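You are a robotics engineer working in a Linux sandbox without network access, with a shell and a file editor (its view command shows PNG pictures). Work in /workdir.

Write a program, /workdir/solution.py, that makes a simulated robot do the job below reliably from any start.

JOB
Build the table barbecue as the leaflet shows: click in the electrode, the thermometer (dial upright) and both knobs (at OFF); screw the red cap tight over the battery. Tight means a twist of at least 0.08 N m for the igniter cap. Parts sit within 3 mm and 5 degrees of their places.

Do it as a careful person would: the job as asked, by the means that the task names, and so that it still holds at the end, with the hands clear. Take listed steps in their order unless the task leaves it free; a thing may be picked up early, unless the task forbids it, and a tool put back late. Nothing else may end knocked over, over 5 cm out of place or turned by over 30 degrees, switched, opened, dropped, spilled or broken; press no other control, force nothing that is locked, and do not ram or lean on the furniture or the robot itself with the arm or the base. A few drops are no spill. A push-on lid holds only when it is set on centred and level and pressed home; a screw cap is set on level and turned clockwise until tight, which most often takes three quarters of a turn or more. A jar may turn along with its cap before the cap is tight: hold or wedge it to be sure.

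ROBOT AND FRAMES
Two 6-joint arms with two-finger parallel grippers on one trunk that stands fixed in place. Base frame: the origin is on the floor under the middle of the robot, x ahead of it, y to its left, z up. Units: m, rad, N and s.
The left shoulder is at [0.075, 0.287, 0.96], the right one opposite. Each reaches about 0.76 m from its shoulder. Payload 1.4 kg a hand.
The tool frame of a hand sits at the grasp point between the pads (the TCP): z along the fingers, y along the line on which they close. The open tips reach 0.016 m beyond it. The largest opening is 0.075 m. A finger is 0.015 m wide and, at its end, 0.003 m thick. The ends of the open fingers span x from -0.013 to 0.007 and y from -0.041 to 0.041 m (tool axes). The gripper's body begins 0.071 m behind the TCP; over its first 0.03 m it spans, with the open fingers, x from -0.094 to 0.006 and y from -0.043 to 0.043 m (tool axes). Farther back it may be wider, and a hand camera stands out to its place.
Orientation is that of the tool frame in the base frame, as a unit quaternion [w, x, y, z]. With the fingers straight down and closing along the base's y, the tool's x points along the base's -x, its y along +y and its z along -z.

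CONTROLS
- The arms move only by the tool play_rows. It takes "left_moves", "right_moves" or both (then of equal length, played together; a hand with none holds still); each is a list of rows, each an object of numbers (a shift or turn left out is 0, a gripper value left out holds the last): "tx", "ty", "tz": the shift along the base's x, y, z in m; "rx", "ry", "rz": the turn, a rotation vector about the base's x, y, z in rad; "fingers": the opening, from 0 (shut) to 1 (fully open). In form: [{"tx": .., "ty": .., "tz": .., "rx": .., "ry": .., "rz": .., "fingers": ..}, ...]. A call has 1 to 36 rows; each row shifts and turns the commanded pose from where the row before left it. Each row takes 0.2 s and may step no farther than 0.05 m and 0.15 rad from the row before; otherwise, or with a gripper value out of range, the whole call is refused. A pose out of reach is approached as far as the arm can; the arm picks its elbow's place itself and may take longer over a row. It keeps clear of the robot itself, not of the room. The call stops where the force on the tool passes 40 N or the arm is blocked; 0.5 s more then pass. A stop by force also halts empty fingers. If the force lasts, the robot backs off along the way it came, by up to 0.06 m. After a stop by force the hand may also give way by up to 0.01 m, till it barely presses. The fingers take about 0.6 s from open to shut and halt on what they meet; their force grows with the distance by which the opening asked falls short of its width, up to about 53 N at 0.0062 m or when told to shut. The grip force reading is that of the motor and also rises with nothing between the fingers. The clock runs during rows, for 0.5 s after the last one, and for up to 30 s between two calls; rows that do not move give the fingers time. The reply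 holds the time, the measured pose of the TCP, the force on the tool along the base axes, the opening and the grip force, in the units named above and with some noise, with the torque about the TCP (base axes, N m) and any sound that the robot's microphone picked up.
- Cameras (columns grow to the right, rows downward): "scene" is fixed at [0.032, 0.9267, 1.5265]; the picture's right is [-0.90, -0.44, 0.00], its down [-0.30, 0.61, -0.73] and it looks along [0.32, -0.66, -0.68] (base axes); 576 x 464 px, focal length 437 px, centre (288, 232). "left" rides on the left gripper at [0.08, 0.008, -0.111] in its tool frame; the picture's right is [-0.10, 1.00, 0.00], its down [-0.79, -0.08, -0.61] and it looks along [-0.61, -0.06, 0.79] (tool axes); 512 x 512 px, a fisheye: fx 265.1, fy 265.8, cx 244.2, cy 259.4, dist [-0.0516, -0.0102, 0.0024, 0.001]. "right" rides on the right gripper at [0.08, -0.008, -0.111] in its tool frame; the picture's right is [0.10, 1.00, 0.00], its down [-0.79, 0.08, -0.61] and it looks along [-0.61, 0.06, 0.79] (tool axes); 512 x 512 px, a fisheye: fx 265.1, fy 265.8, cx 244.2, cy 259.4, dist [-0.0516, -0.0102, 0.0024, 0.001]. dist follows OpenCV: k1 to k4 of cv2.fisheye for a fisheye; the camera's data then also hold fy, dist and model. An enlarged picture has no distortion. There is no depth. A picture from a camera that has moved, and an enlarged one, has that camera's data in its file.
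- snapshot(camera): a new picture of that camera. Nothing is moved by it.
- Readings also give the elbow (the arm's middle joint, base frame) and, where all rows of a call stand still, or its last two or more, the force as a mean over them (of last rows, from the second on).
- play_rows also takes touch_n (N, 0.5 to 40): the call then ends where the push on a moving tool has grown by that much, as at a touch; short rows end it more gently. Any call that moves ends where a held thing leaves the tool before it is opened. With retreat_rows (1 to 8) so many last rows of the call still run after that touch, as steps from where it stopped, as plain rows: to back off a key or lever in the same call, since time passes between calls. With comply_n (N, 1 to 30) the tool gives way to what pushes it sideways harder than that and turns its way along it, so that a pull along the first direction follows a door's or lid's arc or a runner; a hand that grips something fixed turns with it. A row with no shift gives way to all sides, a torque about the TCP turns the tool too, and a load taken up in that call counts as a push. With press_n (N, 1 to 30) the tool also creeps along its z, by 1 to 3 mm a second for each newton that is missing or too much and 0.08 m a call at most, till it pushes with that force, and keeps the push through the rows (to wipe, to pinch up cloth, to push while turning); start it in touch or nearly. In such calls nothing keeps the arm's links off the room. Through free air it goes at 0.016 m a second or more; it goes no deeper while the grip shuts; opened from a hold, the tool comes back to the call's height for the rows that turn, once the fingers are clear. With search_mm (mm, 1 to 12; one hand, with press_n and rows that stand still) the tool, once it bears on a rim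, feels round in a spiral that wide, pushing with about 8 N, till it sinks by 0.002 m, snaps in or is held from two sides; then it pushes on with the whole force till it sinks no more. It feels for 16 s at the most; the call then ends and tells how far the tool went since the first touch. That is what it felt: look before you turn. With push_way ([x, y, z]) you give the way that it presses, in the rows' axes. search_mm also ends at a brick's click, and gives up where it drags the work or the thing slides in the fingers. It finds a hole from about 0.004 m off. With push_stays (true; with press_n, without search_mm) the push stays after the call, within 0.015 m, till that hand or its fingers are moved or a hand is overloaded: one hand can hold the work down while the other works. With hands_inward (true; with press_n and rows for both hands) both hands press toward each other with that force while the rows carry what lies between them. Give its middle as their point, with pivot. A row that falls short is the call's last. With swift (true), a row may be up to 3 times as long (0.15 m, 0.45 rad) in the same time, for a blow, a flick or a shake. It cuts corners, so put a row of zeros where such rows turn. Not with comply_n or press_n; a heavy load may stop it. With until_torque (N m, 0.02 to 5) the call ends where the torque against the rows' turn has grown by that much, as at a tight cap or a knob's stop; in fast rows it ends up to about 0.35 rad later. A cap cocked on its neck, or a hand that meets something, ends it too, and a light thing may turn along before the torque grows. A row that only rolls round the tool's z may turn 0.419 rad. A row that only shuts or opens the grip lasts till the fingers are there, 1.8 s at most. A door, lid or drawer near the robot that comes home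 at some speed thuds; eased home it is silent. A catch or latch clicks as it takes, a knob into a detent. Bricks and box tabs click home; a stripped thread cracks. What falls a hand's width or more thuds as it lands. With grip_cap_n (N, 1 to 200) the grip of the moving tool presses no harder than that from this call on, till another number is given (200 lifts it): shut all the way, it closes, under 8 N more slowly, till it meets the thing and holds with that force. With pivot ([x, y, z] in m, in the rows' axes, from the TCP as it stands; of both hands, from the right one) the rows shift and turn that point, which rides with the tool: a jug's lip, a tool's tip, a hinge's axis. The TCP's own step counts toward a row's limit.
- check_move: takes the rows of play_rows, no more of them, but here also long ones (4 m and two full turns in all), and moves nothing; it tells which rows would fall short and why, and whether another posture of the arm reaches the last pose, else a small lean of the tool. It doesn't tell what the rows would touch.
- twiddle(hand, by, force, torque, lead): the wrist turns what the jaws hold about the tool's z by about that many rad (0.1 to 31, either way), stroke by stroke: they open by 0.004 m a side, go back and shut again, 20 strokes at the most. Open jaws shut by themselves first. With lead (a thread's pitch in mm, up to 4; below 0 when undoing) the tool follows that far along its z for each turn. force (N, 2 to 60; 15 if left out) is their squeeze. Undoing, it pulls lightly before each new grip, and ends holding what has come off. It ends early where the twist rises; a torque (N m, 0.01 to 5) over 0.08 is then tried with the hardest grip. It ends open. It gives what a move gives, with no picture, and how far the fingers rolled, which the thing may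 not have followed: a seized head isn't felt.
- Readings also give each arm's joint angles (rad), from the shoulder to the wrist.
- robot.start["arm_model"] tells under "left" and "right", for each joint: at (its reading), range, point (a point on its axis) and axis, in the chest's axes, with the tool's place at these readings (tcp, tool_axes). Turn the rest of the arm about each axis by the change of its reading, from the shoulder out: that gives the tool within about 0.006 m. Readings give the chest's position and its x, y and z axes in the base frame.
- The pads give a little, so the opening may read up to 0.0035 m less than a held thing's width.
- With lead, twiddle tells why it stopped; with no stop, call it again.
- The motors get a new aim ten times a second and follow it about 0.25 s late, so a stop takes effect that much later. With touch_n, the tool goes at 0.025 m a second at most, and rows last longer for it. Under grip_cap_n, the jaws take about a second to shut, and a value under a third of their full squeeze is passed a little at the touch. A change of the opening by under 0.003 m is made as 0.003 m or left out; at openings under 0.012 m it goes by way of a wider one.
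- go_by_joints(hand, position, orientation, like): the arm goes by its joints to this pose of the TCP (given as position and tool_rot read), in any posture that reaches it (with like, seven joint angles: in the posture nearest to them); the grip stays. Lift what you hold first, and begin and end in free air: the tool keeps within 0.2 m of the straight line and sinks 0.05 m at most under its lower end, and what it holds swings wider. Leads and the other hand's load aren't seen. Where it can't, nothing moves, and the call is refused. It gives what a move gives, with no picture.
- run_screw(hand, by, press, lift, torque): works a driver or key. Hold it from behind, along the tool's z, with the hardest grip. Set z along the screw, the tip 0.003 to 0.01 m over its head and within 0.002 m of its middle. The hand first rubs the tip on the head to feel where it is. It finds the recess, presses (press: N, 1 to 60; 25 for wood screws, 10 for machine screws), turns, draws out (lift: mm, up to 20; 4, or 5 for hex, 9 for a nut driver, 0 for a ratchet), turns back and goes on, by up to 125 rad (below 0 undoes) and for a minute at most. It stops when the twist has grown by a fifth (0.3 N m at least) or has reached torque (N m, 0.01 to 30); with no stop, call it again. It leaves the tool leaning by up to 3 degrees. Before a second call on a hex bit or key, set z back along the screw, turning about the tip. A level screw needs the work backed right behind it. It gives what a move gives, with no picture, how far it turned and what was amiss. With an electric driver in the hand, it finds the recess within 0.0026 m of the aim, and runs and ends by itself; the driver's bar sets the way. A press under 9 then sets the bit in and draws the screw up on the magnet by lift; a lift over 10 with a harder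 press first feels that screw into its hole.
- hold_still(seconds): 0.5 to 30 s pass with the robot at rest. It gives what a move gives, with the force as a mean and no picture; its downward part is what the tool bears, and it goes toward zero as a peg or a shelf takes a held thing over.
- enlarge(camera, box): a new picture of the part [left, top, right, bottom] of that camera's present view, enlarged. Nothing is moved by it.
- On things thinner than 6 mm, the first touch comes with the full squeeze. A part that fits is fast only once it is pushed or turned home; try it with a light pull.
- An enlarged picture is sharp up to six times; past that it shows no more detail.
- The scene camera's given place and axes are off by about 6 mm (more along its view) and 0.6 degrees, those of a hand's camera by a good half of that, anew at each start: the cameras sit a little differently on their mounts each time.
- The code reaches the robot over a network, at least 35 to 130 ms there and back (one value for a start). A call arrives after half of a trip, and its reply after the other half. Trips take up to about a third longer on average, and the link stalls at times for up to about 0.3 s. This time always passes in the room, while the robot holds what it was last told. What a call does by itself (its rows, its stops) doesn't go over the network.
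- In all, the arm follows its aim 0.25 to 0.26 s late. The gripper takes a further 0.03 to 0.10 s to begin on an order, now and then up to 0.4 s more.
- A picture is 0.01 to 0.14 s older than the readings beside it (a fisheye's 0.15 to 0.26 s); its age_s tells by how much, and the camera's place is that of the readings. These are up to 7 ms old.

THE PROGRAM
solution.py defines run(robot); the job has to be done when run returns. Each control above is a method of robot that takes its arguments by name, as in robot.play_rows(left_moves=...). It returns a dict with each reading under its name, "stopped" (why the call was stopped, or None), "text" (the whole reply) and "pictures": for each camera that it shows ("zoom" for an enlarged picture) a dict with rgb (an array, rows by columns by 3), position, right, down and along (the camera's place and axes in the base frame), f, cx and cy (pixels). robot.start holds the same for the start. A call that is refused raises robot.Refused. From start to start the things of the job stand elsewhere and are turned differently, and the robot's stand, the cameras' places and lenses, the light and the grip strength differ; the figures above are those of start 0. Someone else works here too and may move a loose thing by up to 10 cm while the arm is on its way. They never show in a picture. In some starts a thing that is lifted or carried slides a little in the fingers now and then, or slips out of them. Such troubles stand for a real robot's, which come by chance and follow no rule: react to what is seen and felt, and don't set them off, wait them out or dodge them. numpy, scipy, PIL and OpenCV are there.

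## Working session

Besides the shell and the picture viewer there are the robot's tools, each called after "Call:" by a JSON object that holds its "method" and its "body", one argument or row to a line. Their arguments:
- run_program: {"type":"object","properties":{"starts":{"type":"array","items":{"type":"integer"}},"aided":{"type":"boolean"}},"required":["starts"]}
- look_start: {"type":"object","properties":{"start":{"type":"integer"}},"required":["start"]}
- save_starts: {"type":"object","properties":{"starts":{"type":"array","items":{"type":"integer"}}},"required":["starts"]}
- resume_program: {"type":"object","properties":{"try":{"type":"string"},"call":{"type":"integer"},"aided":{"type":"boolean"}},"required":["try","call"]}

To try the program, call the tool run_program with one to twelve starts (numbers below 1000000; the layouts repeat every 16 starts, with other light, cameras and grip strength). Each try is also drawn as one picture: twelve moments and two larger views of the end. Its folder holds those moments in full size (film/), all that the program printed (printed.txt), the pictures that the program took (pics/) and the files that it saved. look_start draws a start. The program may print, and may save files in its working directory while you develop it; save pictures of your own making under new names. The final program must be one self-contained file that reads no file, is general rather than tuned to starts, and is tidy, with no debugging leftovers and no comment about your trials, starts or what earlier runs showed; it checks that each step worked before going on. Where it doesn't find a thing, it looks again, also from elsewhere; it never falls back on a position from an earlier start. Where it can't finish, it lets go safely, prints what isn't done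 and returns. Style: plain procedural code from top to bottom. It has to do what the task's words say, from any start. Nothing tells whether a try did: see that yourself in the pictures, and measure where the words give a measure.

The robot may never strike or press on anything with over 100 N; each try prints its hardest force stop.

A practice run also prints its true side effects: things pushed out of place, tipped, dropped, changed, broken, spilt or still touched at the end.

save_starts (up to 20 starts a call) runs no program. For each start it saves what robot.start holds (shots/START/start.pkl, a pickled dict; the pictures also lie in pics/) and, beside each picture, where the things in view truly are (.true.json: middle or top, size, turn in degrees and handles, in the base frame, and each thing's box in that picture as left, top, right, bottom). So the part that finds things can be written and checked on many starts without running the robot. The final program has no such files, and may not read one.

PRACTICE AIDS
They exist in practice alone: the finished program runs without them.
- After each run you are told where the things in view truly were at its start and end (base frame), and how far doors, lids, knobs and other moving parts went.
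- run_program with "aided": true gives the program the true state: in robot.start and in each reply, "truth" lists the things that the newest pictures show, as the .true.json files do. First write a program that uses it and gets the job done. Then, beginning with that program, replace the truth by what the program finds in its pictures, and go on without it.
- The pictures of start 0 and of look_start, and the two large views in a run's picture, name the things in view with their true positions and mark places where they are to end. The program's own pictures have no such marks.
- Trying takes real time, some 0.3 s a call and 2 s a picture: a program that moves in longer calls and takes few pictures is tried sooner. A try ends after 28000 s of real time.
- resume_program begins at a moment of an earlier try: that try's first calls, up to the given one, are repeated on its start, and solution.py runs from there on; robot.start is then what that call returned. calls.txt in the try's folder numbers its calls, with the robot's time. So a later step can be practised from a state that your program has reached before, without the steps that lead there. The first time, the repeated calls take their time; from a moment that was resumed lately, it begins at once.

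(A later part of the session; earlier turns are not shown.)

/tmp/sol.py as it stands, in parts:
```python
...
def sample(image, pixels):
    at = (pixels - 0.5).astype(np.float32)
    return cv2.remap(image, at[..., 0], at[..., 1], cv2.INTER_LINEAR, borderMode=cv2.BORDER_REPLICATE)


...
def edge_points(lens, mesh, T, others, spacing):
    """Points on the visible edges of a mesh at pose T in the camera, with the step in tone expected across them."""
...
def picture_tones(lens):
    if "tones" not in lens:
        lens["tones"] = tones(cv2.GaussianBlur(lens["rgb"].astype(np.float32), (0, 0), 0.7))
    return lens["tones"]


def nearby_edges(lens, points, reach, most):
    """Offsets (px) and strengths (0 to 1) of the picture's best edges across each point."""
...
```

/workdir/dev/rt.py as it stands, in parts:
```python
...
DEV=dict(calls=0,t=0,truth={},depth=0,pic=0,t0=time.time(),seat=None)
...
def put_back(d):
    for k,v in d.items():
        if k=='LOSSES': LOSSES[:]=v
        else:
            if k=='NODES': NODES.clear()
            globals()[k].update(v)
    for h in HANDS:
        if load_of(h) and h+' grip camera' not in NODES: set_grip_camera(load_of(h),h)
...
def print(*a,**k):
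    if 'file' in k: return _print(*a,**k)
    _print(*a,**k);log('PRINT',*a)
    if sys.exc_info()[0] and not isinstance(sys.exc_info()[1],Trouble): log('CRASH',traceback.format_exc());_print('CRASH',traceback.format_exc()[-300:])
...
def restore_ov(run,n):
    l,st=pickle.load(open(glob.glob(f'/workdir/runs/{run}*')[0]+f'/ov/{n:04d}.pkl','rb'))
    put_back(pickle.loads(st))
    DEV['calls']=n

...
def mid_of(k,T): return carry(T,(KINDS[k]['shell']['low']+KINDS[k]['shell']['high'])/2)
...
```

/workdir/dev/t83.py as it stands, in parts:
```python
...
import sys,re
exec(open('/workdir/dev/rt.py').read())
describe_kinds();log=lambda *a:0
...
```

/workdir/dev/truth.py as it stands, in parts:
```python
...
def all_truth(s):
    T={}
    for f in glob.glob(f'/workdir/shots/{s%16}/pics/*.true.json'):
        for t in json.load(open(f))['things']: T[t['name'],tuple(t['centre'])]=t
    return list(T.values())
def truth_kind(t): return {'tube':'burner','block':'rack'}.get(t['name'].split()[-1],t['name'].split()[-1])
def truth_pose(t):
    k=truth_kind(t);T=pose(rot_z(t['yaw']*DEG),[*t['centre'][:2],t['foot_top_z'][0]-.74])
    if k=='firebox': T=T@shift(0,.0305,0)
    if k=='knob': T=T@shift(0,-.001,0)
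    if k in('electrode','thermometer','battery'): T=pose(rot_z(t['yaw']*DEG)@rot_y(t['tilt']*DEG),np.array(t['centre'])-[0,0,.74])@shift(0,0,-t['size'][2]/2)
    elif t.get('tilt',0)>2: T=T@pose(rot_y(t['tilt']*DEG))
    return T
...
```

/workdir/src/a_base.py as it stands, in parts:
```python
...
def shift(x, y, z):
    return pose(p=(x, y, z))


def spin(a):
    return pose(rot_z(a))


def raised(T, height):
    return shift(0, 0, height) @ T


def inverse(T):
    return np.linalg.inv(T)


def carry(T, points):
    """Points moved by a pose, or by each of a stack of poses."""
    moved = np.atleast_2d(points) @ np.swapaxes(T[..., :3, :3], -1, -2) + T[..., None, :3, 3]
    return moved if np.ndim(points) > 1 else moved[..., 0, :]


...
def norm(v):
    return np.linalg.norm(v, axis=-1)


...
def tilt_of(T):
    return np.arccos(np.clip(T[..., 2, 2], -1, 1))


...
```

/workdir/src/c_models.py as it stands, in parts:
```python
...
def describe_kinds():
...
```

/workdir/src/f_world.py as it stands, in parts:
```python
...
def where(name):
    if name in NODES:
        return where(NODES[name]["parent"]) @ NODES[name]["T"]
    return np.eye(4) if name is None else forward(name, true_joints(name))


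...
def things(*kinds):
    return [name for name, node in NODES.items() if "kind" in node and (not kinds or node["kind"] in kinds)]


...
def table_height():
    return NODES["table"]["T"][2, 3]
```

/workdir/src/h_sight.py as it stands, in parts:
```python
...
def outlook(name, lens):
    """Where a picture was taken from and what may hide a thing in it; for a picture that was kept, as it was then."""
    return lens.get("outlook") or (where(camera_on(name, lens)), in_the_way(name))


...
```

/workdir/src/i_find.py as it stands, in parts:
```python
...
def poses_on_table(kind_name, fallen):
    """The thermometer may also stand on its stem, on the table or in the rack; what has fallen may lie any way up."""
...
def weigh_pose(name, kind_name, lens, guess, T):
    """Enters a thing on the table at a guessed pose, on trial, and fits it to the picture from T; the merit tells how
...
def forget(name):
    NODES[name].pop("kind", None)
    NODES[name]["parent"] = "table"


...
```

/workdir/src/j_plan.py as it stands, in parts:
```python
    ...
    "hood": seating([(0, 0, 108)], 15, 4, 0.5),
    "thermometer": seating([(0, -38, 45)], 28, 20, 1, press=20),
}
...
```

View /workdir/v/a.png

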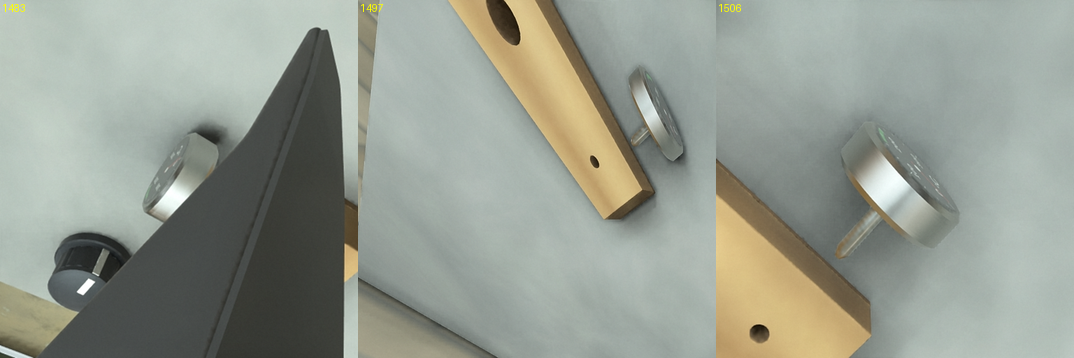

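```bash
cd /workdir && cat > dev/t90.py <<'E'
import sys
exec(open('/workdir/dev/rt.py').read())
describe_kinds();log=lambda *a:0
run=sys.argv[1];ims=[]
for n in map(int,sys.argv[2:]):
    l,st=pickle.load(open(glob.glob(f'/workdir/runs/{run}*')[0]+f'/ov/{n:04d}.pkl','rb'));put_back(pickle.loads(st));DEV['truth']=l['truth']
    if 'thermometer' in things(): forget('thermometer')
    fb=next(raised(truth_pose(t),.74) for t in all_truth(0) if truth_kind(t)=='firebox')
    best=[]
    for yaw in range(0,360,15):
        for rest in poses_on_table('thermometer',False)[:3]:
            T=spin(yaw*DEG)@rest;m=mid_of('thermometer',T)
            c=carry(where('firebox')@inverse(fb),np.array([.361,-.165,.76]))
            T=shift(c[0]-m[0],c[1]-m[1],table_height())@T
            if rest[2,2]<-.9 and yaw: continue
            r=weigh_pose('thermometer','thermometer',l,T,T);best.append((r['merit'],yaw,tilt_of(rest)/DEG,r))
    best.sort(key=lambda b:-b[0])
    for m,yaw,t,r in best[:3]: print(n,f"yaw {yaw} tilt {t:.0f} m {m:.2f} s {r['score']:.2f} c {r['colour']:.2f} b {r['bare']:.2f} v {r['shown']:.2f} cnt {r['count']}",mid_of('thermometer',r['T'])/MM)
    r=best[0][3];e=edge_points(l,KINDS['thermometer']['mesh'],inverse(where(l['hand']+' camera'))@r['T'],[],2);im=l['rgb'].copy();u=e['pixel'].astype(int);im[u[:,1],u[:,0]]=(255,0,255)
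    c=u.mean(0).astype(int);h=int(np.ptp(u,axis=0).max()*.8)+5;im=im[max(c[1]-h,0):c[1]+h,max(c[0]-h,0):c[0]+h];ims.append(cv2.resize(im,(400,400),interpolation=cv2.INTER_CUBIC))
cv2.imwrite('v/a.png',np.hstack(ims)[...,::-1])
E
time python dev/t90.py 052_start80 63 1497 1506
```

```text
63 yaw 165 tilt 90 m 0.86 s 0.77 c 0.24 b 0.41 v 1.00 cnt 162 [ 363.2 -166.   753.6]
63 yaw 150 tilt 90 m 0.80 s 0.70 c 0.24 b 0.41 v 1.00 cnt 90 [ 362.  -166.2  755.6]
63 yaw 180 tilt 90 m 0.70 s 0.71 c -0.01 b 0.43 v 1.00 cnt 89 [ 361.8 -166.1  755.1]
1497 yaw 180 tilt 90 m 0.54 s 0.57 c -0.08 b 0.47 v 1.00 cnt 178 [ 362.6 -161.2  763.6]
1497 yaw 165 tilt 90 m 0.53 s 0.56 c -0.07 b 0.47 v 1.00 cnt 178 [ 362.6 -161.3  763.4]
1497 yaw 150 tilt 90 m 0.53 s 0.57 c -0.10 b 0.54 v 1.00 cnt 179 [ 363.8 -162.8  759.4]
1506 yaw 180 tilt 90 m 0.39 s 0.48 c -0.22 b 0.59 v 1.00 cnt 269 [ 362.7 -163.7  761.1]
1506 yaw 165 tilt 90 m 0.39 s 0.48 c -0.23 b 0.58 v 1.00 cnt 270 [ 362.7 -163.7  760.9]
1506 yaw 75 tilt 90 m 0.26 s 0.29 c -0.09 b 0.48 v 1.00 cnt 176 [ 363.  -164.   760.2]
real	0m16.230s
user	0m30.341s
sys	0m0.124s
```

View /workdir/v/a.png

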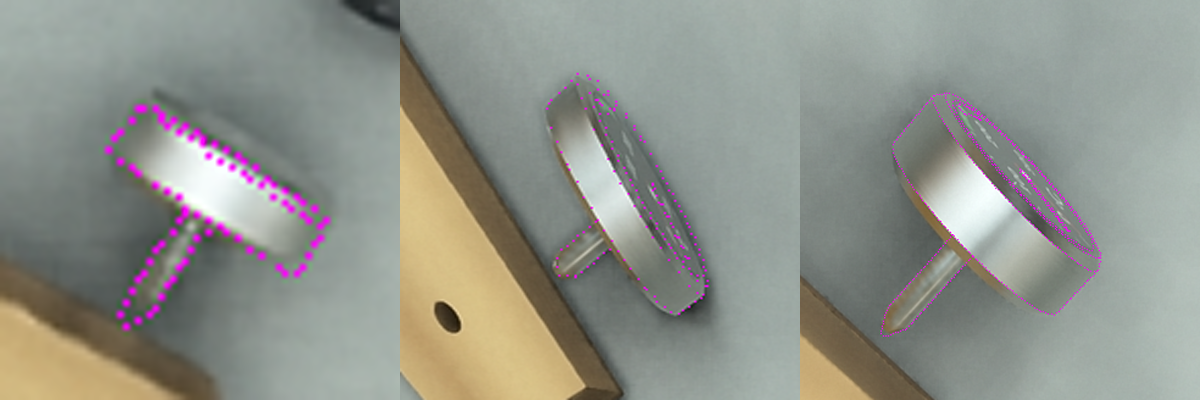

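```bash
cd /workdir && cat src/d_fit.py; sed -n 1,60p src/b_mesh.py
```

```text
# ---------------------------------------------------------------- fitting meshes to pictures


def project(lens, X):
    """Pixels of points that are given in the camera's axes."""
    if "dist" not in lens:
        return X[..., :2] / np.maximum(X[..., 2:], 1e-4) * lens["f"] + (lens["cx"], lens["cy"])
    r = np.hypot(X[..., 0], X[..., 1]) + 1e-12
    t = np.arctan2(r, X[..., 2])
    bent = t * np.polyval(list(lens["dist"])[::-1] + [1], t * t)
    return X[..., :2] * (bent / r)[..., None] * (lens["f"], lens["fy"]) + (lens["cx"], lens["cy"])


def rays(lens, pixels):
    """Unit directions, in the camera's axes, of these pixels."""
    v = (np.asarray(pixels, float) - (lens["cx"], lens["cy"])) / (lens["f"], lens.get("fy", lens["f"]))
    if "dist" not in lens:
        return unit(np.concatenate([v, np.ones_like(v[..., :1])], -1))
    bent = norm(v) + 1e-12
    t = bent
    for _ in range(8):
        t = bent / np.polyval(list(lens["dist"])[::-1] + [1], np.minimum(t * t, 2))
    return np.concatenate([v * (np.sin(t) / bent)[..., None], np.cos(t)[..., None]], -1)


def in_picture(lens, pixels, border=4):
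    height, width = lens["rgb"].shape[:2]
    inside = ((pixels > border) & (pixels < (width - border, height - border))).all(-1)
    if "dist" in lens:
        inside &= norm(pixels - (lens["cx"], lens["cy"])) < 1.0 * lens["f"] - border
    return inside


def sample(image, pixels):
    at = (pixels - 0.5).astype(np.float32)
    return cv2.remap(image, at[..., 0], at[..., 1], cv2.INTER_LINEAR, borderMode=cv2.BORDER_REPLICATE)


def first_hits(directions, bodies):
    """Distance, paint, normal and body number of what each ray meets first; bodies are (mesh, pose in the camera)."""
    count = len(directions)
    depth, paint, normal, body = np.full(count, 9.0), np.zeros(count, int), np.zeros((count, 3)), np.full(count, -1)
    d = directions.astype(np.float32)
    for number, (mesh, T) in enumerate(bodies):
        points = carry(T, mesh["points"])
        middle = (points.max(0) + points.min(0)) / 2
        ratio = norm(points - middle).max() / norm(middle)
        near = np.flatnonzero(d @ unit(middle) > (np.sqrt(1 - ratio ** 2) if ratio < 1 else -1))
        if not len(near):
            continue
        normals = mesh["normals"] @ T[:3, :3].T
        corners = points[mesh["faces"]]
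        offset = (normals * corners[:, 0]).sum(1)
        front = np.flatnonzero(offset < 0)
        corners = unit(corners[front])
        centre = unit(corners.sum(1))
        spread = (corners * centre[:, None]).sum(2).min(1)
        ray, face = np.nonzero(d[near] @ centre.T.astype(np.float32) > (spread - 1e-6).astype(np.float32))
        ray = near[ray]
        walls = np.cross(corners, np.roll(corners, -1, 1))
        inside = (np.einsum("ij,ikj->ik", directions[ray], walls[face]) <= 1e-12).all(1)
        ray, face = ray[inside], front[face[inside]]
        far = offset[face] / np.minimum((directions[ray] * normals[face]).sum(1), -1e-9)
        order = np.argsort(-far)
        order = order[far[order] < depth[ray[order]]]
        ray, face = ray[order], face[order]
        depth[ray], paint[ray], normal[ray], body[ray] = far[order], mesh["paint"][face], normals[face], number
    return depth, paint, normal, body


def edge_points(lens, mesh, T, others, spacing):
    """Points on the visible edges of a mesh at pose T in the camera, with the step in tone expected across them."""
    X = carry(T, mesh["points"])
    facing = ((mesh["normals"] @ T[:3, :3].T) * X[mesh["faces"][:, 0]]).sum(1) < 0
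    a, b, f, g = mesh["edges"].T
    edge = np.flatnonzero((facing[f] != facing[g]) | (mesh["marked"] & facing[f]))
    A, B = X[a[edge]], X[b[edge]]
    length = np.r_[0, np.cumsum(norm(unit(A) - unit(B)) * lens["f"])]
    at = np.arange(spacing / 2, length[-1], spacing)
    k = np.searchsorted(length, at) - 1
    share = (at - length[k]) / (length[k + 1] - length[k])
    P = A[k] + share[:, None] * (B[k] - A[k])
    pixel = project(lens, P)
    keep = in_picture(lens, pixel) & (P[:, 2] > 0.01)
    k, share, P, pixel = k[keep], share[keep], P[keep], pixel[keep]
    along = unit(project(lens, P + 1e-4 * unit(B[k] - A[k])) - pixel)
    across = along[:, ::-1] * (-1, 1)
    directions = np.vstack([unit(P), rays(lens, pixel - 1.2 * across), rays(lens, pixel + 1.2 * across)])
    depth, paint, normal, body = (np.split(v, 3) for v in first_hits(directions, [(mesh, T)] + others))
    far = norm(P)
    seen = depth[0] > far - 0.6 * MM
    for side in (1, 2):
        seen &= (body[side] <= 0) | (depth[side] > far - 3 * MM)
    seen &= (paint[1] != paint[2]) | ((normal[1] * normal[2]).sum(1) < 0.9) | (abs(depth[1] - depth[2]) > 3 * MM)
    step = PAINT_TONES[paint[2]] - PAINT_TONES[paint[1]]
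    step[:, 0] = np.sign(step[:, 0]) * np.maximum(abs(step[:, 0]) - 0.45, 0)
    runs = abs((B - A)[k][seen] @ T[:3, :3]).argmax(1)
    return dict(P=P[seen], pixel=pixel[seen], across=across[seen], step=step[seen], edge=edge[k][seen],
                share=share[seen], rarity=(np.bincount(runs)[runs] + 0.06 * len(runs)) ** -0.6)


def picture_tones(lens):
    if "tones" not in lens:
        lens["tones"] = tones(cv2.GaussianBlur(lens["rgb"].astype(np.float32), (0, 0), 0.7))
    return lens["tones"]


def nearby_edges(lens, points, reach, most):
    """Offsets (px) and strengths (0 to 1) of the picture's best edges across each point."""
    offsets = np.arange(-reach - 1.5, reach + 2)
    across = points["across"][:, None]
    line = points["pixel"][:, None] + offsets[None, :, None] * across
    profile = sum(sample(picture_tones(lens), line + k * across[..., ::-1] * (1, -1)) for k in (-2, 0, 2)) / 3
    slope = np.diff(profile, axis=1)
    size = norm(points["step"])
    signed = np.maximum((slope * unit(points["step"])[:, None]).sum(2), 0)
    answer = np.where(size[:, None] > 0.3, signed, norm(slope))
    left, mid, right = answer[:, :-2], answer[:, 1:-1], answer[:, 2:]
    peak = (mid > left) & (mid >= right) & in_picture(lens, line[:, 1:-2], 2)
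    place = np.arange(-reach, reach + 1) + 0.5 * (right - left) / np.maximum(2 * mid - left - right, 1e-6)
    faint = (0.016 + 0.045 * np.minimum(size, 1))[:, None]
    strength = peak * mid ** 2 / (mid ** 2 + faint ** 2) * (0.6 + 0.4 * mid / (mid.max(1, keepdims=True) + 1e-9))
    best = np.argsort(-strength, 1)[:, :most]
    return np.take_along_axis(place, best, 1), np.take_along_axis(strength, best, 1)


def pixel_motion(lens, points, C, origin):
    """How each point moves across its edge (px) for a step of the body about origin; C is the camera's pose."""
    P = points["P"]
    pull = np.stack([((project(lens, P + 1e-5 * e) - points["pixel"]) * points["across"]).sum(1)
                     for e in np.eye(3)], 1) / 1e-5 @ C[:3, :3].T
    return np.hstack([pull, np.cross(carry(C, P) - origin, pull)])


def coarse_search(J, place, strength, rarity):
    """The shift, in units of the prior, at which most points meet an edge: a narrowing random search."""
    pick = np.random.default_rng(0)
    if len(J) > 260:
        some = pick.choice(len(J), 260, replace=False, p=rarity / rarity.sum())
        J, place, strength = J[some], place[some], strength[some]
    span = int(abs(place[strength > 0]).max(initial=1)) + 4
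    grid = np.arange(-span, span + 0.5, 0.5)
    mean, root, best = np.zeros(J.shape[1]), np.eye(J.shape[1]), np.zeros(J.shape[1])
    for _ in range(7):
        width = max(1.2, 0.2 * np.median(norm(J @ root)))
        table = (strength[..., None] * np.exp(-0.5 * ((grid - place[..., None]) / width) ** 2)).max(1)
        tries = np.vstack([best, mean + pick.standard_normal((500, len(mean))) @ root.T])
        cell = np.clip(np.rint((tries @ J.T + span) * 2), 0, len(grid) - 1).astype(int)
        score = table[np.arange(len(J)), cell].mean(1) - 0.004 * (tries ** 2).sum(1)
        elite = tries[np.argsort(-score)[:30]]
        best, mean = elite[0], elite.mean(0)
        root = np.linalg.cholesky(1.3 * np.cov(elite.T).reshape(len(mean), -1) + 0.08 * root @ root.T)
    return best


def fit(lens, C, mesh, start, spread, others, rounds=4):
    """Fits a mesh to a picture taken from C, while others, given as (mesh, pose), may hide it.

    The columns of spread are the steps from start that are as likely as one standard deviation; all rounds but the
    last two search that far. The result holds the pose, the information that the picture gave about it, the share of
    edge points that found an edge and their number."""
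    back, T, z = inverse(C), start, np.zeros(spread.shape[1])
    others = [(other_mesh, back @ S) for other_mesh, S in others]
    result = dict(T=T, info=np.zeros((6, 6)), pull=np.zeros(6), score=0.0, count=0)
    for turn in range(rounds):
        wide = turn < rounds - 2
        scale = lens["f"] / norm((back @ T)[:3, 3])
        size = norm(np.ptp(mesh["points"], axis=0)) * scale
        grain = max(1, 0.12 * MM * scale + 0.0005 * size)
        points = edge_points(lens, mesh, back @ T, others, np.clip(size / (25 if wide else 50), 2, 9))
        if len(points["P"]) < 6:
            return dict(result, score=0.0, count=0)
        J = pixel_motion(lens, points, C, T[:3, 3]) / grain
        A = J @ spread
        reach = np.percentile(norm(A), 80) * (2.6 if turn == 0 else 1)
        place, strength = nearby_edges(lens, points, int(np.clip(reach * wide, 5, 50) * grain), 7 if wide else 4)
        place = place / grain
        weight = min(1.0, 120 / len(J)) / 0.7 ** 2
        dz = coarse_search(A * 0.4 ** turn, place, strength, points["rarity"]) * 0.4 ** turn if wide else 0 * z
        for width in (2.0, 1.5, 1.2, 1.0, 1.0, 1.0):
            miss = place - (A @ dz)[:, None]
            match = strength * np.exp(-0.5 * (miss / width) ** 2)
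            best = match.argmax(1)[:, None]
            w, aim = np.take_along_axis(match, best, 1)[:, 0], np.take_along_axis(place, best, 1)[:, 0]
            dz = np.linalg.solve(A.T * w @ A * weight + np.eye(len(z)), A.T @ (w * aim) * weight - z)
        z = z + dz
        T = nudge(start, spread @ z)
        result = dict(T=T, info=J.T * w @ J * weight, pull=J.T @ (w * (aim - A @ dz)) * weight,
                      score=np.average(w, weights=points["rarity"]), count=len(w))
    return result


# ---------------------------------------------------------------- meshes (given in mm)

PAINTS = {"table": (140, 142, 140), "green": (62, 104, 76), "grey": (125, 130, 135), "steel": (135, 133, 128),
          "brass": (150, 115, 35), "black": (35, 36, 38), "iron": (50, 50, 52), "shade": (8, 8, 8),
          "white": (215, 215, 205),
          "red": (165, 45, 42), "blue": (30, 60, 125), "brown": (95, 82, 64), "wood": (110, 78, 60),
          "beech": (185, 140, 85), "hand": (58, 60, 64), "lime": (70, 150, 80), "paper": (215, 215, 205)}
PAINT_NUMBER = {name: i for i, name in enumerate(PAINTS)}


def tones(rgb):
    """Lightness and two tints on a log scale, so that steps do not depend on exposure or colour cast."""
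    v = np.log(np.asarray(rgb, np.float32) + 14)
    r, g, b = v[..., 0], v[..., 1], v[..., 2]
    return np.stack([(r + g + b) / 3, 2 * (r - g), 2 * (b - (r + g) / 2)], -1)


PAINT_TONES = tones(list(PAINTS.values()))


def loft(rings, paint, closed=False):
    """Skin over anticlockwise outlines; paint names one colour, or one for each band."""
    rings = np.asarray(rings, float)
    count, k = rings.shape[:2]
    bands = count if closed else count - 1
    paints = [paint] * bands if isinstance(paint, str) else paint
    faces = [(i * k + j, i * k + (j + 1) % k, (i + 1) % count * k + (j + 1) % k, (i + 1) % count * k + j)
             for i in range(bands) for j in range(k)]
    colours = [paints[i] for i in range(bands) for _ in range(k)]
    if not closed:
        for j in range((k - 1) // 2):
            quad = (j, j + 1, k - 2 - j, k - 1 - j)
            faces += [quad[::-1], tuple((count - 1) * k + q for q in quad)]
            colours += [paints[0], paints[-1]]
    return rings.reshape(-1, 3), np.array(faces), [PAINT_NUMBER[c] for c in colours]


def lathe(profile, paint, x=0, y=0, closed=False, sides=24):
    a = np.arange(sides) * 2 * np.pi / sides
    return loft([np.c_[x + r * np.cos(a), y + r * np.sin(a), np.full(sides, z)] for r, z in profile], paint, closed)


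def outline(hx, hy, z, radius=0, x=0, y=0):
    """A rectangle with these half sizes, with round corners if it has a radius."""
    turns = np.linspace(0, np.pi / 2, 5) if radius else [0]
    return [(x + sx * (hx - radius) + radius * np.cos(a + k * np.pi / 2),
             y + sy * (hy - radius) + radius * np.sin(a + k * np.pi / 2), z)
            for k, (sx, sy) in enumerate([(1, 1), (-1, 1), (-1, -1), (1, -1)]) for a in turns]


def block(x, y, hx, hy, z0, z1, paint):
    return loft([outline(hx, hy, z0, 0, x, y), outline(hx, hy, z1, 0, x, y)], paint)


def prism(section, y0, y1, paint):
    """An anticlockwise (x, z) section drawn out along y."""
    return loft([[(x, y, z) for x, z in section] for y in (y1, y0)], paint)


def turned(piece, R, offset=(0, 0, 0)):
```

```bash
cd /workdir && cat > dev/t91.py <<'E'
# collect zoomed thermometer candidates of all runs
import re
exec(open('/workdir/dev/rt.py').read())
describe_kinds();out=[]
for run in sorted(glob.glob('runs/0[3-5]*')):
    if not os.path.exists(run+'/cands.pkl'): continue
    for c in pickle.load(open(run+'/cands.pkl','rb')) or []:
        if c['name']=='thermometer' and c['zoom'] and os.path.exists(run+f"/ov/{c['n']:04d}.pkl"): out.append((run,c))
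pickle.dump(out,open('/tmp/th.pkl','wb'))
print(len(out),sum(c['e']<10 for r,c in out))
for r,c in out:
    if c['e']<30 or c['merit']>.5: print(r[5:],c['n'],*['%.2f'%c[k] for k in('merit','score','colour','bare','shown')],'e %.0f tilt %.0f'%(c['e'],tilt_of(c['T'])/DEG))
E
python dev/t91.py; df -h /workdir | tail -1
```

```text
255 33
037_start17 23 0.54 0.57 0.09 -0.21 0.83 e 415 tilt 78
037_start17 24 0.50 0.56 -0.14 0.02 1.00 e 418 tilt 102
037_start17 55 0.71 0.59 0.31 0.78 1.00 e 3 tilt 179
037_start22 22 0.55 0.57 -0.01 -0.06 1.00 e 522 tilt 51
037_start22 61 0.53 0.48 0.13 0.48 1.00 e 220 tilt 95
037_start22 74 0.56 0.55 0.09 -0.10 1.00 e 565 tilt 68
037_start22 81 0.58 0.61 -0.07 0.39 1.00 e 4 tilt 53
039_start17 55 0.72 0.60 0.29 0.65 1.00 e 4 tilt 179
039_start21 23 0.57 0.56 0.20 -0.21 1.00 e 323 tilt 91
039_start21 55 0.52 0.42 0.26 0.03 1.00 e 298 tilt 96
039_start21 99 0.52 0.42 0.26 0.11 1.00 e 856 tilt 39
039_start21 113 0.57 0.46 0.25 0.12 0.97 e 358 tilt 33
039_start22 31 0.55 0.55 0.40 -0.52 1.00 e 796 tilt 104
039_start22 54 0.79 0.70 0.23 0.29 1.00 e 5 tilt 52
039_start30 43 0.73 0.74 0.46 -0.64 1.00 e 2 tilt 1
040_start32 14 0.52 0.41 0.27 0.44 0.88 e 285 tilt 54
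040_start32 24 0.56 0.66 0.10 -0.47 1.00 e 295 tilt 105
040_start32 40 0.54 0.55 0.32 -0.48 1.00 e 703 tilt 111
040_start32 41 0.52 0.57 0.25 -0.52 1.00 e 581 tilt 111
040_start32 42 0.55 0.45 0.28 -0.03 1.00 e 725 tilt 69
040_start32 47 0.60 0.50 0.27 -0.02 1.00 e 481 tilt 85
040_start32 69 0.60 0.52 0.21 0.54 1.00 e 159 tilt 95
040_start32 72 0.68 0.67 0.01 0.66 1.00 e 4 tilt 90
040_start35 21 0.35 0.36 -0.00 0.10 0.89 e 16 tilt 103
040_start35 49 0.93 0.74 0.48 0.27 1.00 e 3 tilt 5
041_start33 13 0.78 0.71 0.18 0.66 1.00 e 12 tilt 178
041_start36 27 0.81 0.64 0.42 0.62 0.99 e 5 tilt 0
042_start38 50 0.83 0.73 0.24 0.43 1.00 e 4 tilt 52
042_start44 50 0.75 0.56 0.47 0.61 1.00 e 15 tilt 4
043_start48 39 0.51 0.50 0.39 -0.52 1.00 e 440 tilt 101
043_start48 46 0.60 0.72 -0.30 0.69 1.00 e 103 tilt 173
043_start48 61 0.68 0.66 0.04 0.58 0.96 e 4 tilt 90
043_start49 53 0.57 0.56 0.39 -0.51 1.00 e 308 tilt 93
043_start49 54 0.52 0.42 0.27 -0.01 1.00 e 201 tilt 87
043_start49 58 0.75 0.69 0.14 0.71 1.00 e 9 tilt 177
045_start50 18 0.92 0.81 0.28 0.69 1.00 e 1 tilt 179
045_start51 39 1.01 0.79 0.55 0.37 1.00 e 6 tilt 5
046_start52 10 0.51 0.43 0.20 0.13 1.00 e 793 tilt 36
046_start52 25 0.84 0.67 0.43 0.71 0.98 e 1 tilt 0
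046_start53 10 0.92 0.76 0.40 0.10 0.98 e 1 tilt 0
047_start55 43 0.42 0.38 0.10 0.15 1.00 e 8 tilt 50
047_start55 44 0.46 0.40 0.16 0.33 1.00 e 19 tilt 38
047_start55 50 0.72 0.53 0.48 0.77 1.00 e 9 tilt 2
047_start56 32 0.89 0.76 0.47 -0.20 0.97 e 2 tilt 5
048_start58 27 0.87 0.70 0.42 0.51 0.98 e 3 tilt 0
048_start59 58 1.12 0.89 0.57 0.33 1.00 e 5 tilt 0
049_start57 28 0.88 0.70 0.44 0.35 1.00 e 2 tilt 0
049_start61 44 0.97 0.77 0.48 0.14 1.00 e 4 tilt 52
049_start62 28 0.79 0.61 0.44 0.15 0.99 e 3 tilt 0
049_start63 46 0.55 0.59 -0.10 0.37 0.95 e 581 tilt 98
049_start63 53 0.56 0.55 0.02 0.27 1.00 e 287 tilt 62
049_start63 57 1.01 0.78 0.56 0.40 1.00 e 3 tilt 1
050_start64 40 0.52 0.56 0.27 -0.48 1.00 e 567 tilt 112
050_start64 42 0.51 0.52 0.34 -0.48 1.00 e 692 tilt 112
050_start64 45 0.60 0.50 0.26 -0.01 1.00 e 454 tilt 85
050_start64 51 0.60 0.71 -0.28 0.75 1.00 e 104 tilt 174
050_start64 61 0.50 0.42 0.35 -0.19 1.00 e 281 tilt 93
050_start64 67 0.67 0.64 0.07 0.45 0.96 e 2 tilt 90
050_start65 11 0.75 0.71 0.09 0.53 1.00 e 6 tilt 179
050_start66 51 0.50 0.56 0.23 -0.49 1.00 e 486 tilt 117
050_start66 55 0.54 0.55 0.35 -0.51 1.00 e 363 tilt 93
050_start66 59 0.82 0.80 0.06 0.27 1.00 e 22 tilt 179
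050_start67 47 0.96 0.74 0.56 0.28 1.00 e 4 tilt 5
051_start60 55 0.74 0.55 0.49 0.55 1.00 e 15 tilt 5
051_start70 40 0.56 0.55 0.04 0.06 1.00 e 752 tilt 91
051_start70 48 0.56 0.48 0.39 -0.25 0.82 e 990 tilt 91
051_start70 89 0.81 0.70 0.27 0.45 1.00 e 5 tilt 52
051_start71 45 0.51 0.47 0.10 0.12 0.97 e 788 tilt 35
051_start71 52 0.56 0.53 0.08 0.04 1.00 e 991 tilt 90
051_start71 56 1.03 0.82 0.52 0.39 1.00 e 4 tilt 1
051_start72 36 0.91 0.79 0.43 -0.19 0.97 e 3 tilt 5
052_start73 32 0.84 0.68 0.40 0.39 1.00 e 3 tilt 0
052_start79 64 1.10 0.87 0.58 0.59 1.00 e 3 tilt 5
052_start80 54 0.56 0.56 0.39 -0.52 1.00 e 572 tilt 112
052_start80 55 0.53 0.45 0.19 0.40 1.00 e 270 tilt 89
052_start80 64 0.62 0.74 -0.29 0.72 1.00 e 103 tilt 170
052_start81 23 0.58 0.50 0.20 0.13 0.80 e 382 tilt 39
052_start81 52 0.84 0.71 0.30 0.76 1.00 e 3 tilt 180
/dev/vda        252G   24G   58G  30% /
```

```bash
cd /workdir && cat > dev/t92.py <<'E'
import sys
exec(open('/workdir/dev/rt.py').read())
log=lambda *a:0;describe_kinds()
C=pickle.load(open('/tmp/th.pkl','rb'));C=[(r,c) for r,c in C if c['e']<30 or c['merit']>.42]
# true lying pose in late close-ups of 052_start80
for n,yaw,p in((1497,180,(362.6,-161.2)),(1506,180,(362.7,-163.7))):
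    T=spin(yaw*DEG)@poses_on_table('thermometer',False)[1];m=mid_of('thermometer',T);T=shift(p[0]*MM-m[0],p[1]*MM-m[1],.74)@T
    C.append(('runs/052_start80',dict(n=n,T=T,guess=T,e=0)))
out=[];MK=[]
def REPORT_MARKS(n,l,c,m): MK.append((c,m.max()-np.median(m)))
for run,c in C[int(sys.argv[1])::2]:
    l,st=pickle.load(open(run+f"/ov/{c['n']:04d}.pkl",'rb'));put_back(pickle.loads(st))
    if 'thermometer' in things(): forget('thermometer')
    r=weigh_pose('thermometer','thermometer',l,c['guess'],c['T']);T=r['T']
    Cm,others=outlook('thermometer',l);B=inverse(Cm);mesh=KINDS['thermometer']['mesh']
    p=edge_points(l,mesh,B@T,[(m,B@S) for m,S in others],3)
    if len(p['P'])<10: continue
    loc=carry(inverse(B@T),p['P']);dial=(loc[:,2]>.0355)&(norm(loc[:,:2])<.0175);stem=loc[:,2]<.024
    scale=l['f']/norm((B@T)[:3,3]);grain=max(1,.12*MM*scale+.0005*.067*scale)
    pl,s=nearby_edges(l,p,int(5*grain),4);w=(s*np.exp(-.5*(pl/grain)**2)).max(1)
    # orientation agreement
    t=picture_tones(l);d,rr=np.gradient(t,axis=(0,1));S=cv2.GaussianBlur(np.dstack([(rr*rr).sum(2),(rr*d).sum(2),(d*d).sum(2)]),(0,0),.35*MM*scale)
    M=sample(S,p['pixel'][None])[0];a=p['across'];nn=M[:,0]*a[:,0]**2+2*M[:,1]*a[:,0]*a[:,1]+M[:,2]*a[:,1]**2;tot=M[:,0]+M[:,2];o=(2*nn-tot)/(tot+2e-5)
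    f=lambda v,k:v[k].mean() if k.sum()>4 else np.nan
    out.append((run[5:],c['n'],c['e'],tilt_of(T)/DEG,r['merit'],r['score'],r['colour'],r['bare'],r['shown'],f(w,dial),f(w,stem),f(w,~dial&~stem),f(o,dial),f(o,stem),f(o,~dial&~stem),dial.mean(),stem.mean(),*MK[-1]))
pickle.dump(out,open(f'/tmp/th{sys.argv[1]}.pkl','wb'))
E
(OMP_NUM_THREADS=1 python dev/t92.py 0 & OMP_NUM_THREADS=1 python dev/t92.py 1; wait); python - <<'E'
import pickle
o=sum((pickle.load(open(f'/tmp/th{k}.pkl','rb')) for k in (0,1)),[])
print('run n e tilt | merit score col bare shown | w dial stem rim | o dial stem rim | sh dial stem | facing peak')
o.sort(key=lambda x:(x[2]>25,-x[4]))
for x in o:
    if (x[2]<=25 and x[4]<.8) or (x[2]>25 and x[4]>.5): print(x[0],x[1],'%3.0f %3.0f |'%x[2:4],*['%.2f'%v+(' |' if i in(4,7,10,12) else '') for i,v in enumerate(x[4:])])
E
```

```text
Traceback (most recent call last):
  File "/workdir/dev/t92.py", line 14, in <module>
    r=weigh_pose('thermometer','thermometer',l,c['guess'],c['T']);T=r['T']
                                               ~^^^^^^^^^
KeyError: 'guess'
Traceback (most recent call last):
  File "/workdir/dev/t92.py", line 14, in <module>
    r=weigh_pose('thermometer','thermometer',l,c['guess'],c['T']);T=r['T']
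                                               ~^^^^^^^^^
KeyError: 'guess'
Traceback (most recent call last):
  File "<stdin>", line 2, in <module>
  File "<stdin>", line 2, in <genexpr>
FileNotFoundError: [Errno 2] No such file or directory: '/tmp/th0.pkl'
```

```bash
cd /workdir && sed -i "s/c\['guess'\],c\['T'\]/c.get('guess',c['T']),c['T']/" dev/t92.py && cat > dev/t93.py <<'E'
import pickle
o=sum((pickle.load(open(f'/tmp/th{k}.pkl','rb')) for k in (0,1)),[])
print('run n e tilt | merit score col bare shown | w dial stem rim | o dial stem rim | sh dial stem | facing peak')
o.sort(key=lambda x:(x[2]>25,-x[4]))
for x in o:
    if (x[2]<=25 and x[4]<.8) or (x[2]>25 and x[4]>.5): print(x[0],x[1],'%3.0f %3.0f |'%x[2:4],*['%.2f'%v+(' |' if i in(4,7,10,12) else '') for i,v in enumerate(x[4:])])
E
(OMP_NUM_THREADS=1 python dev/t92.py 0 & OMP_NUM_THREADS=1 python dev/t92.py 1; wait); python dev/t93.py
```

```text
run n e tilt | merit score col bare shown | w dial stem rim | o dial stem rim | sh dial stem | facing peak
039_start22 54   5  52 | 0.79 0.70 0.22 0.29 1.00 | 0.73 0.86 0.66 | 0.82 0.74 0.88 | 0.40 0.06 | 0.44 0.93
049_start62 28   3   0 | 0.79 0.61 0.44 0.15 0.99 | 0.73 nan 0.56 | 0.79 nan 0.91 | 0.40 0.00 | 0.69 1.30
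041_start33 13  12 178 | 0.78 0.70 0.18 0.66 1.00 | nan 0.69 0.69 | nan 0.66 0.84 | 0.00 0.16 | -0.79 0.06
042_start44 50  15   3 | 0.76 0.56 0.51 0.61 1.00 | 0.42 nan 0.65 | 0.42 nan 0.95 | 0.40 0.00 | 0.97 1.57
043_start49 58   9 177 | 0.76 0.71 0.14 0.71 1.00 | nan 0.77 0.67 | nan 0.45 0.89 | 0.00 0.13 | -0.92 0.02
039_start17 55   4 179 | 0.76 0.64 0.28 0.67 1.00 | nan 0.59 0.66 | nan 0.69 0.83 | 0.00 0.14 | -0.92 0.03
050_start65 11   6 179 | 0.75 0.72 0.09 0.55 1.00 | nan 0.59 0.75 | nan 0.56 0.85 | 0.00 0.19 | -0.77 0.05
039_start30 43   2   1 | 0.74 0.75 0.45 -0.64 1.00 | 0.86 nan 0.69 | 0.83 nan 0.92 | 0.39 0.00 | 0.86 1.18
037_start17 55   3 179 | 0.72 0.59 0.31 0.78 1.00 | nan 0.50 0.60 | nan 0.70 0.84 | 0.00 0.14 | -0.89 0.03
040_start32 72   4  90 | 0.68 0.67 0.01 0.66 1.00 | 0.56 0.69 0.74 | 0.79 0.54 0.80 | 0.37 0.10 | 0.22 0.19
043_start48 61   4  90 | 0.67 0.66 0.04 0.58 0.96 | 0.55 0.48 0.74 | 0.78 0.13 0.80 | 0.38 0.06 | 0.22 0.20
050_start64 67   2  90 | 0.67 0.64 0.08 0.45 0.96 | 0.55 0.53 0.71 | 0.76 0.07 0.75 | 0.38 0.06 | 0.23 0.20
052_start80 1497   0  87 | 0.54 0.57 -0.08 0.48 1.00 | 0.35 0.79 0.61 | 0.66 0.60 0.80 | 0.36 0.10 | 0.23 0.10
047_start55 44  19  29 | 0.50 0.43 0.18 0.33 1.00 | 0.35 nan 0.48 | 0.31 nan 0.67 | 0.39 0.00 | 0.85 0.35
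047_start55 43   8  50 | 0.43 0.40 0.09 0.13 1.00 | 0.23 0.30 0.51 | 0.13 -0.30 0.29 | 0.36 0.10 | 0.29 0.27
052_start80 1506   0  90 | 0.39 0.48 -0.24 0.58 1.00 | 0.14 0.69 0.59 | 0.71 0.62 0.77 | 0.36 0.12 | 0.13 0.13
040_start35 21  16 104 | 0.36 0.37 -0.03 0.07 0.90 | nan 0.59 0.36 | nan 0.47 0.08 | 0.00 0.07 | -0.18 0.24
042_start44 43 167 169 | 0.64 0.74 -0.26 0.71 1.00 | nan 0.23 0.82 | nan -0.04 0.92 | 0.00 0.10 | -1.00 0.04
043_start48 46 103 169 | 0.62 0.74 -0.30 0.69 1.00 | nan 0.12 0.78 | nan 0.03 0.92 | 0.00 0.09 | -1.00 0.07
050_start64 51 104 174 | 0.60 0.71 -0.28 0.75 1.00 | nan 0.23 0.80 | nan -0.12 0.92 | 0.00 0.10 | -1.00 0.07
052_start80 64 103 171 | 0.59 0.71 -0.29 0.73 1.00 | nan 0.32 0.79 | nan 0.21 0.93 | 0.00 0.09 | -1.00 0.08
040_start32 47 481  85 | 0.59 0.49 0.27 -0.02 1.00 | nan 0.07 0.60 | nan -0.04 0.58 | 0.00 0.23 | -0.03 0.02
050_start64 45 454  85 | 0.59 0.48 0.26 -0.01 1.00 | nan 0.09 0.58 | nan -0.01 0.60 | 0.00 0.22 | -0.03 0.02
052_start80 54 572 112 | 0.58 0.57 0.41 -0.52 1.00 | 0.98 0.34 0.45 | 0.96 0.31 0.40 | 0.29 0.17 | 0.00 0.01
039_start21 55 298  96 | 0.57 0.47 0.26 -0.01 1.00 | nan 0.04 0.53 | nan 0.02 0.42 | 0.00 0.27 | -0.02 0.01
051_start70 40 752  91 | 0.57 0.55 0.04 0.05 1.00 | 0.87 0.12 0.54 | 0.86 -0.01 0.59 | 0.30 0.16 | 0.00 0.01
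049_start63 53 287  62 | 0.56 0.56 0.02 0.26 1.00 | 0.98 0.19 0.43 | 0.96 0.15 0.56 | 0.08 0.24 | -0.00 0.02
040_start32 24 295 105 | 0.56 0.66 0.11 -0.49 1.00 | 0.97 0.41 0.55 | 0.99 -0.02 0.40 | 0.34 0.16 | 0.00 0.03
043_start49 53 308  93 | 0.56 0.55 0.39 -0.50 1.00 | 0.96 0.23 0.47 | 0.94 0.10 0.32 | 0.28 0.16 | 0.00 0.00
050_start64 40 567 112 | 0.56 0.56 0.35 -0.48 1.00 | 0.96 0.33 0.34 | 0.98 0.31 0.31 | 0.08 0.25 | -0.00 0.00
039_start22 31 796 104 | 0.56 0.55 0.40 -0.52 1.00 | 0.97 0.12 0.50 | 0.98 0.03 0.43 | 0.29 0.16 | 0.00 0.00
040_start32 42 725  69 | 0.55 0.45 0.28 -0.04 1.00 | nan 0.11 0.57 | nan 0.00 0.45 | 0.00 0.22 | -0.02 0.01
039_start21 99 856  39 | 0.54 0.44 0.26 0.11 1.00 | nan 0.02 0.55 | nan -0.20 0.68 | 0.00 0.22 | -0.03 0.01
052_start80 55 270  89 | 0.54 0.47 0.17 0.37 0.99 | 0.65 0.03 0.47 | 0.86 0.05 0.56 | 0.34 0.13 | 0.10 0.02
039_start21 113 358  33 | 0.54 0.44 0.24 0.13 0.93 | nan 0.05 0.59 | nan -0.13 0.65 | 0.00 0.24 | -0.02 0.01
051_start70 34 474 103 | 0.53 0.59 0.18 -0.42 0.83 | nan nan 0.54 | nan nan 0.43 | 0.00 0.06 | -0.03 0.01
037_start22 92 286  50 | 0.53 0.54 0.08 -0.15 1.00 | 0.30 0.16 0.64 | -0.06 -0.16 0.37 | 0.03 0.25 | -0.01 0.02
037_start17 23 415  78 | 0.53 0.54 0.11 -0.20 0.83 | nan 0.08 0.61 | nan -0.40 0.51 | 0.01 0.04 | -0.02 0.05
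039_start21 23 323  91 | 0.53 0.56 0.07 -0.20 1.00 | 0.92 0.11 0.48 | 0.92 0.19 0.52 | 0.33 0.16 | 0.00 0.01
051_start71 45 788  35 | 0.53 0.49 0.10 0.12 0.97 | nan 0.11 0.59 | nan 0.01 0.57 | 0.00 0.24 | -0.03 0.00
043_start49 54 201  87 | 0.52 0.42 0.27 -0.02 1.00 | nan 0.04 0.52 | nan 0.06 0.47 | 0.00 0.22 | -0.03 0.01
051_start70 49 934  88 | 0.52 0.56 -0.10 0.12 0.90 | 0.99 0.26 0.41 | 0.99 0.43 0.50 | 0.34 0.19 | 0.00 0.04
046_start52 10 793  36 | 0.52 0.44 0.21 0.12 1.00 | nan 0.03 0.57 | nan -0.34 0.69 | 0.00 0.23 | -0.02 0.00
040_start32 65 293  96 | 0.52 0.60 0.17 -0.50 1.00 | 0.97 0.07 0.55 | 0.99 -0.08 0.59 | 0.33 0.15 | 0.00 0.01
050_start64 61 281  93 | 0.52 0.43 0.28 -0.10 1.00 | 0.62 0.02 0.48 | 0.88 0.04 0.56 | 0.37 0.14 | 0.07 0.01
040_start32 14 285  54 | 0.51 0.40 0.28 0.44 0.88 | nan 0.01 0.42 | nan 0.03 0.48 | 0.00 0.08 | -0.02 0.01
040_start32 41 581 111 | 0.51 0.58 0.21 -0.52 1.00 | 0.96 0.35 0.44 | 0.89 0.55 0.36 | 0.34 0.16 | 0.00 0.01
043_start48 39 440 101 | 0.51 0.52 0.37 -0.52 1.00 | 0.98 0.14 0.32 | 0.98 0.28 0.07 | 0.06 0.25 | -0.00 0.02
037_start22 22 522  51 | 0.51 0.55 -0.05 -0.07 1.00 | 0.99 0.07 0.43 | 0.96 -0.20 0.45 | 0.35 0.16 | 0.00 0.01
039_start21 69 846  41 | 0.51 0.41 0.24 0.08 1.00 | nan 0.02 0.53 | nan -0.12 0.63 | 0.00 0.22 | -0.03 0.01
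039_start21 80 219  81 | 0.51 0.65 0.02 -0.51 1.00 | 0.96 0.46 0.54 | 0.95 0.44 0.57 | 0.37 0.14 | 0.01 0.02
047_start55 31 856 104 | 0.50 0.54 0.39 -0.63 1.00 | nan 0.06 0.37 | nan 0.11 0.35 | 0.04 0.24 | -0.00 0.01
051_start60 36 868 102 | 0.50 0.52 0.35 -0.54 1.00 | 0.96 0.14 0.41 | 0.99 0.01 0.39 | 0.32 0.16 | 0.00 0.01
```

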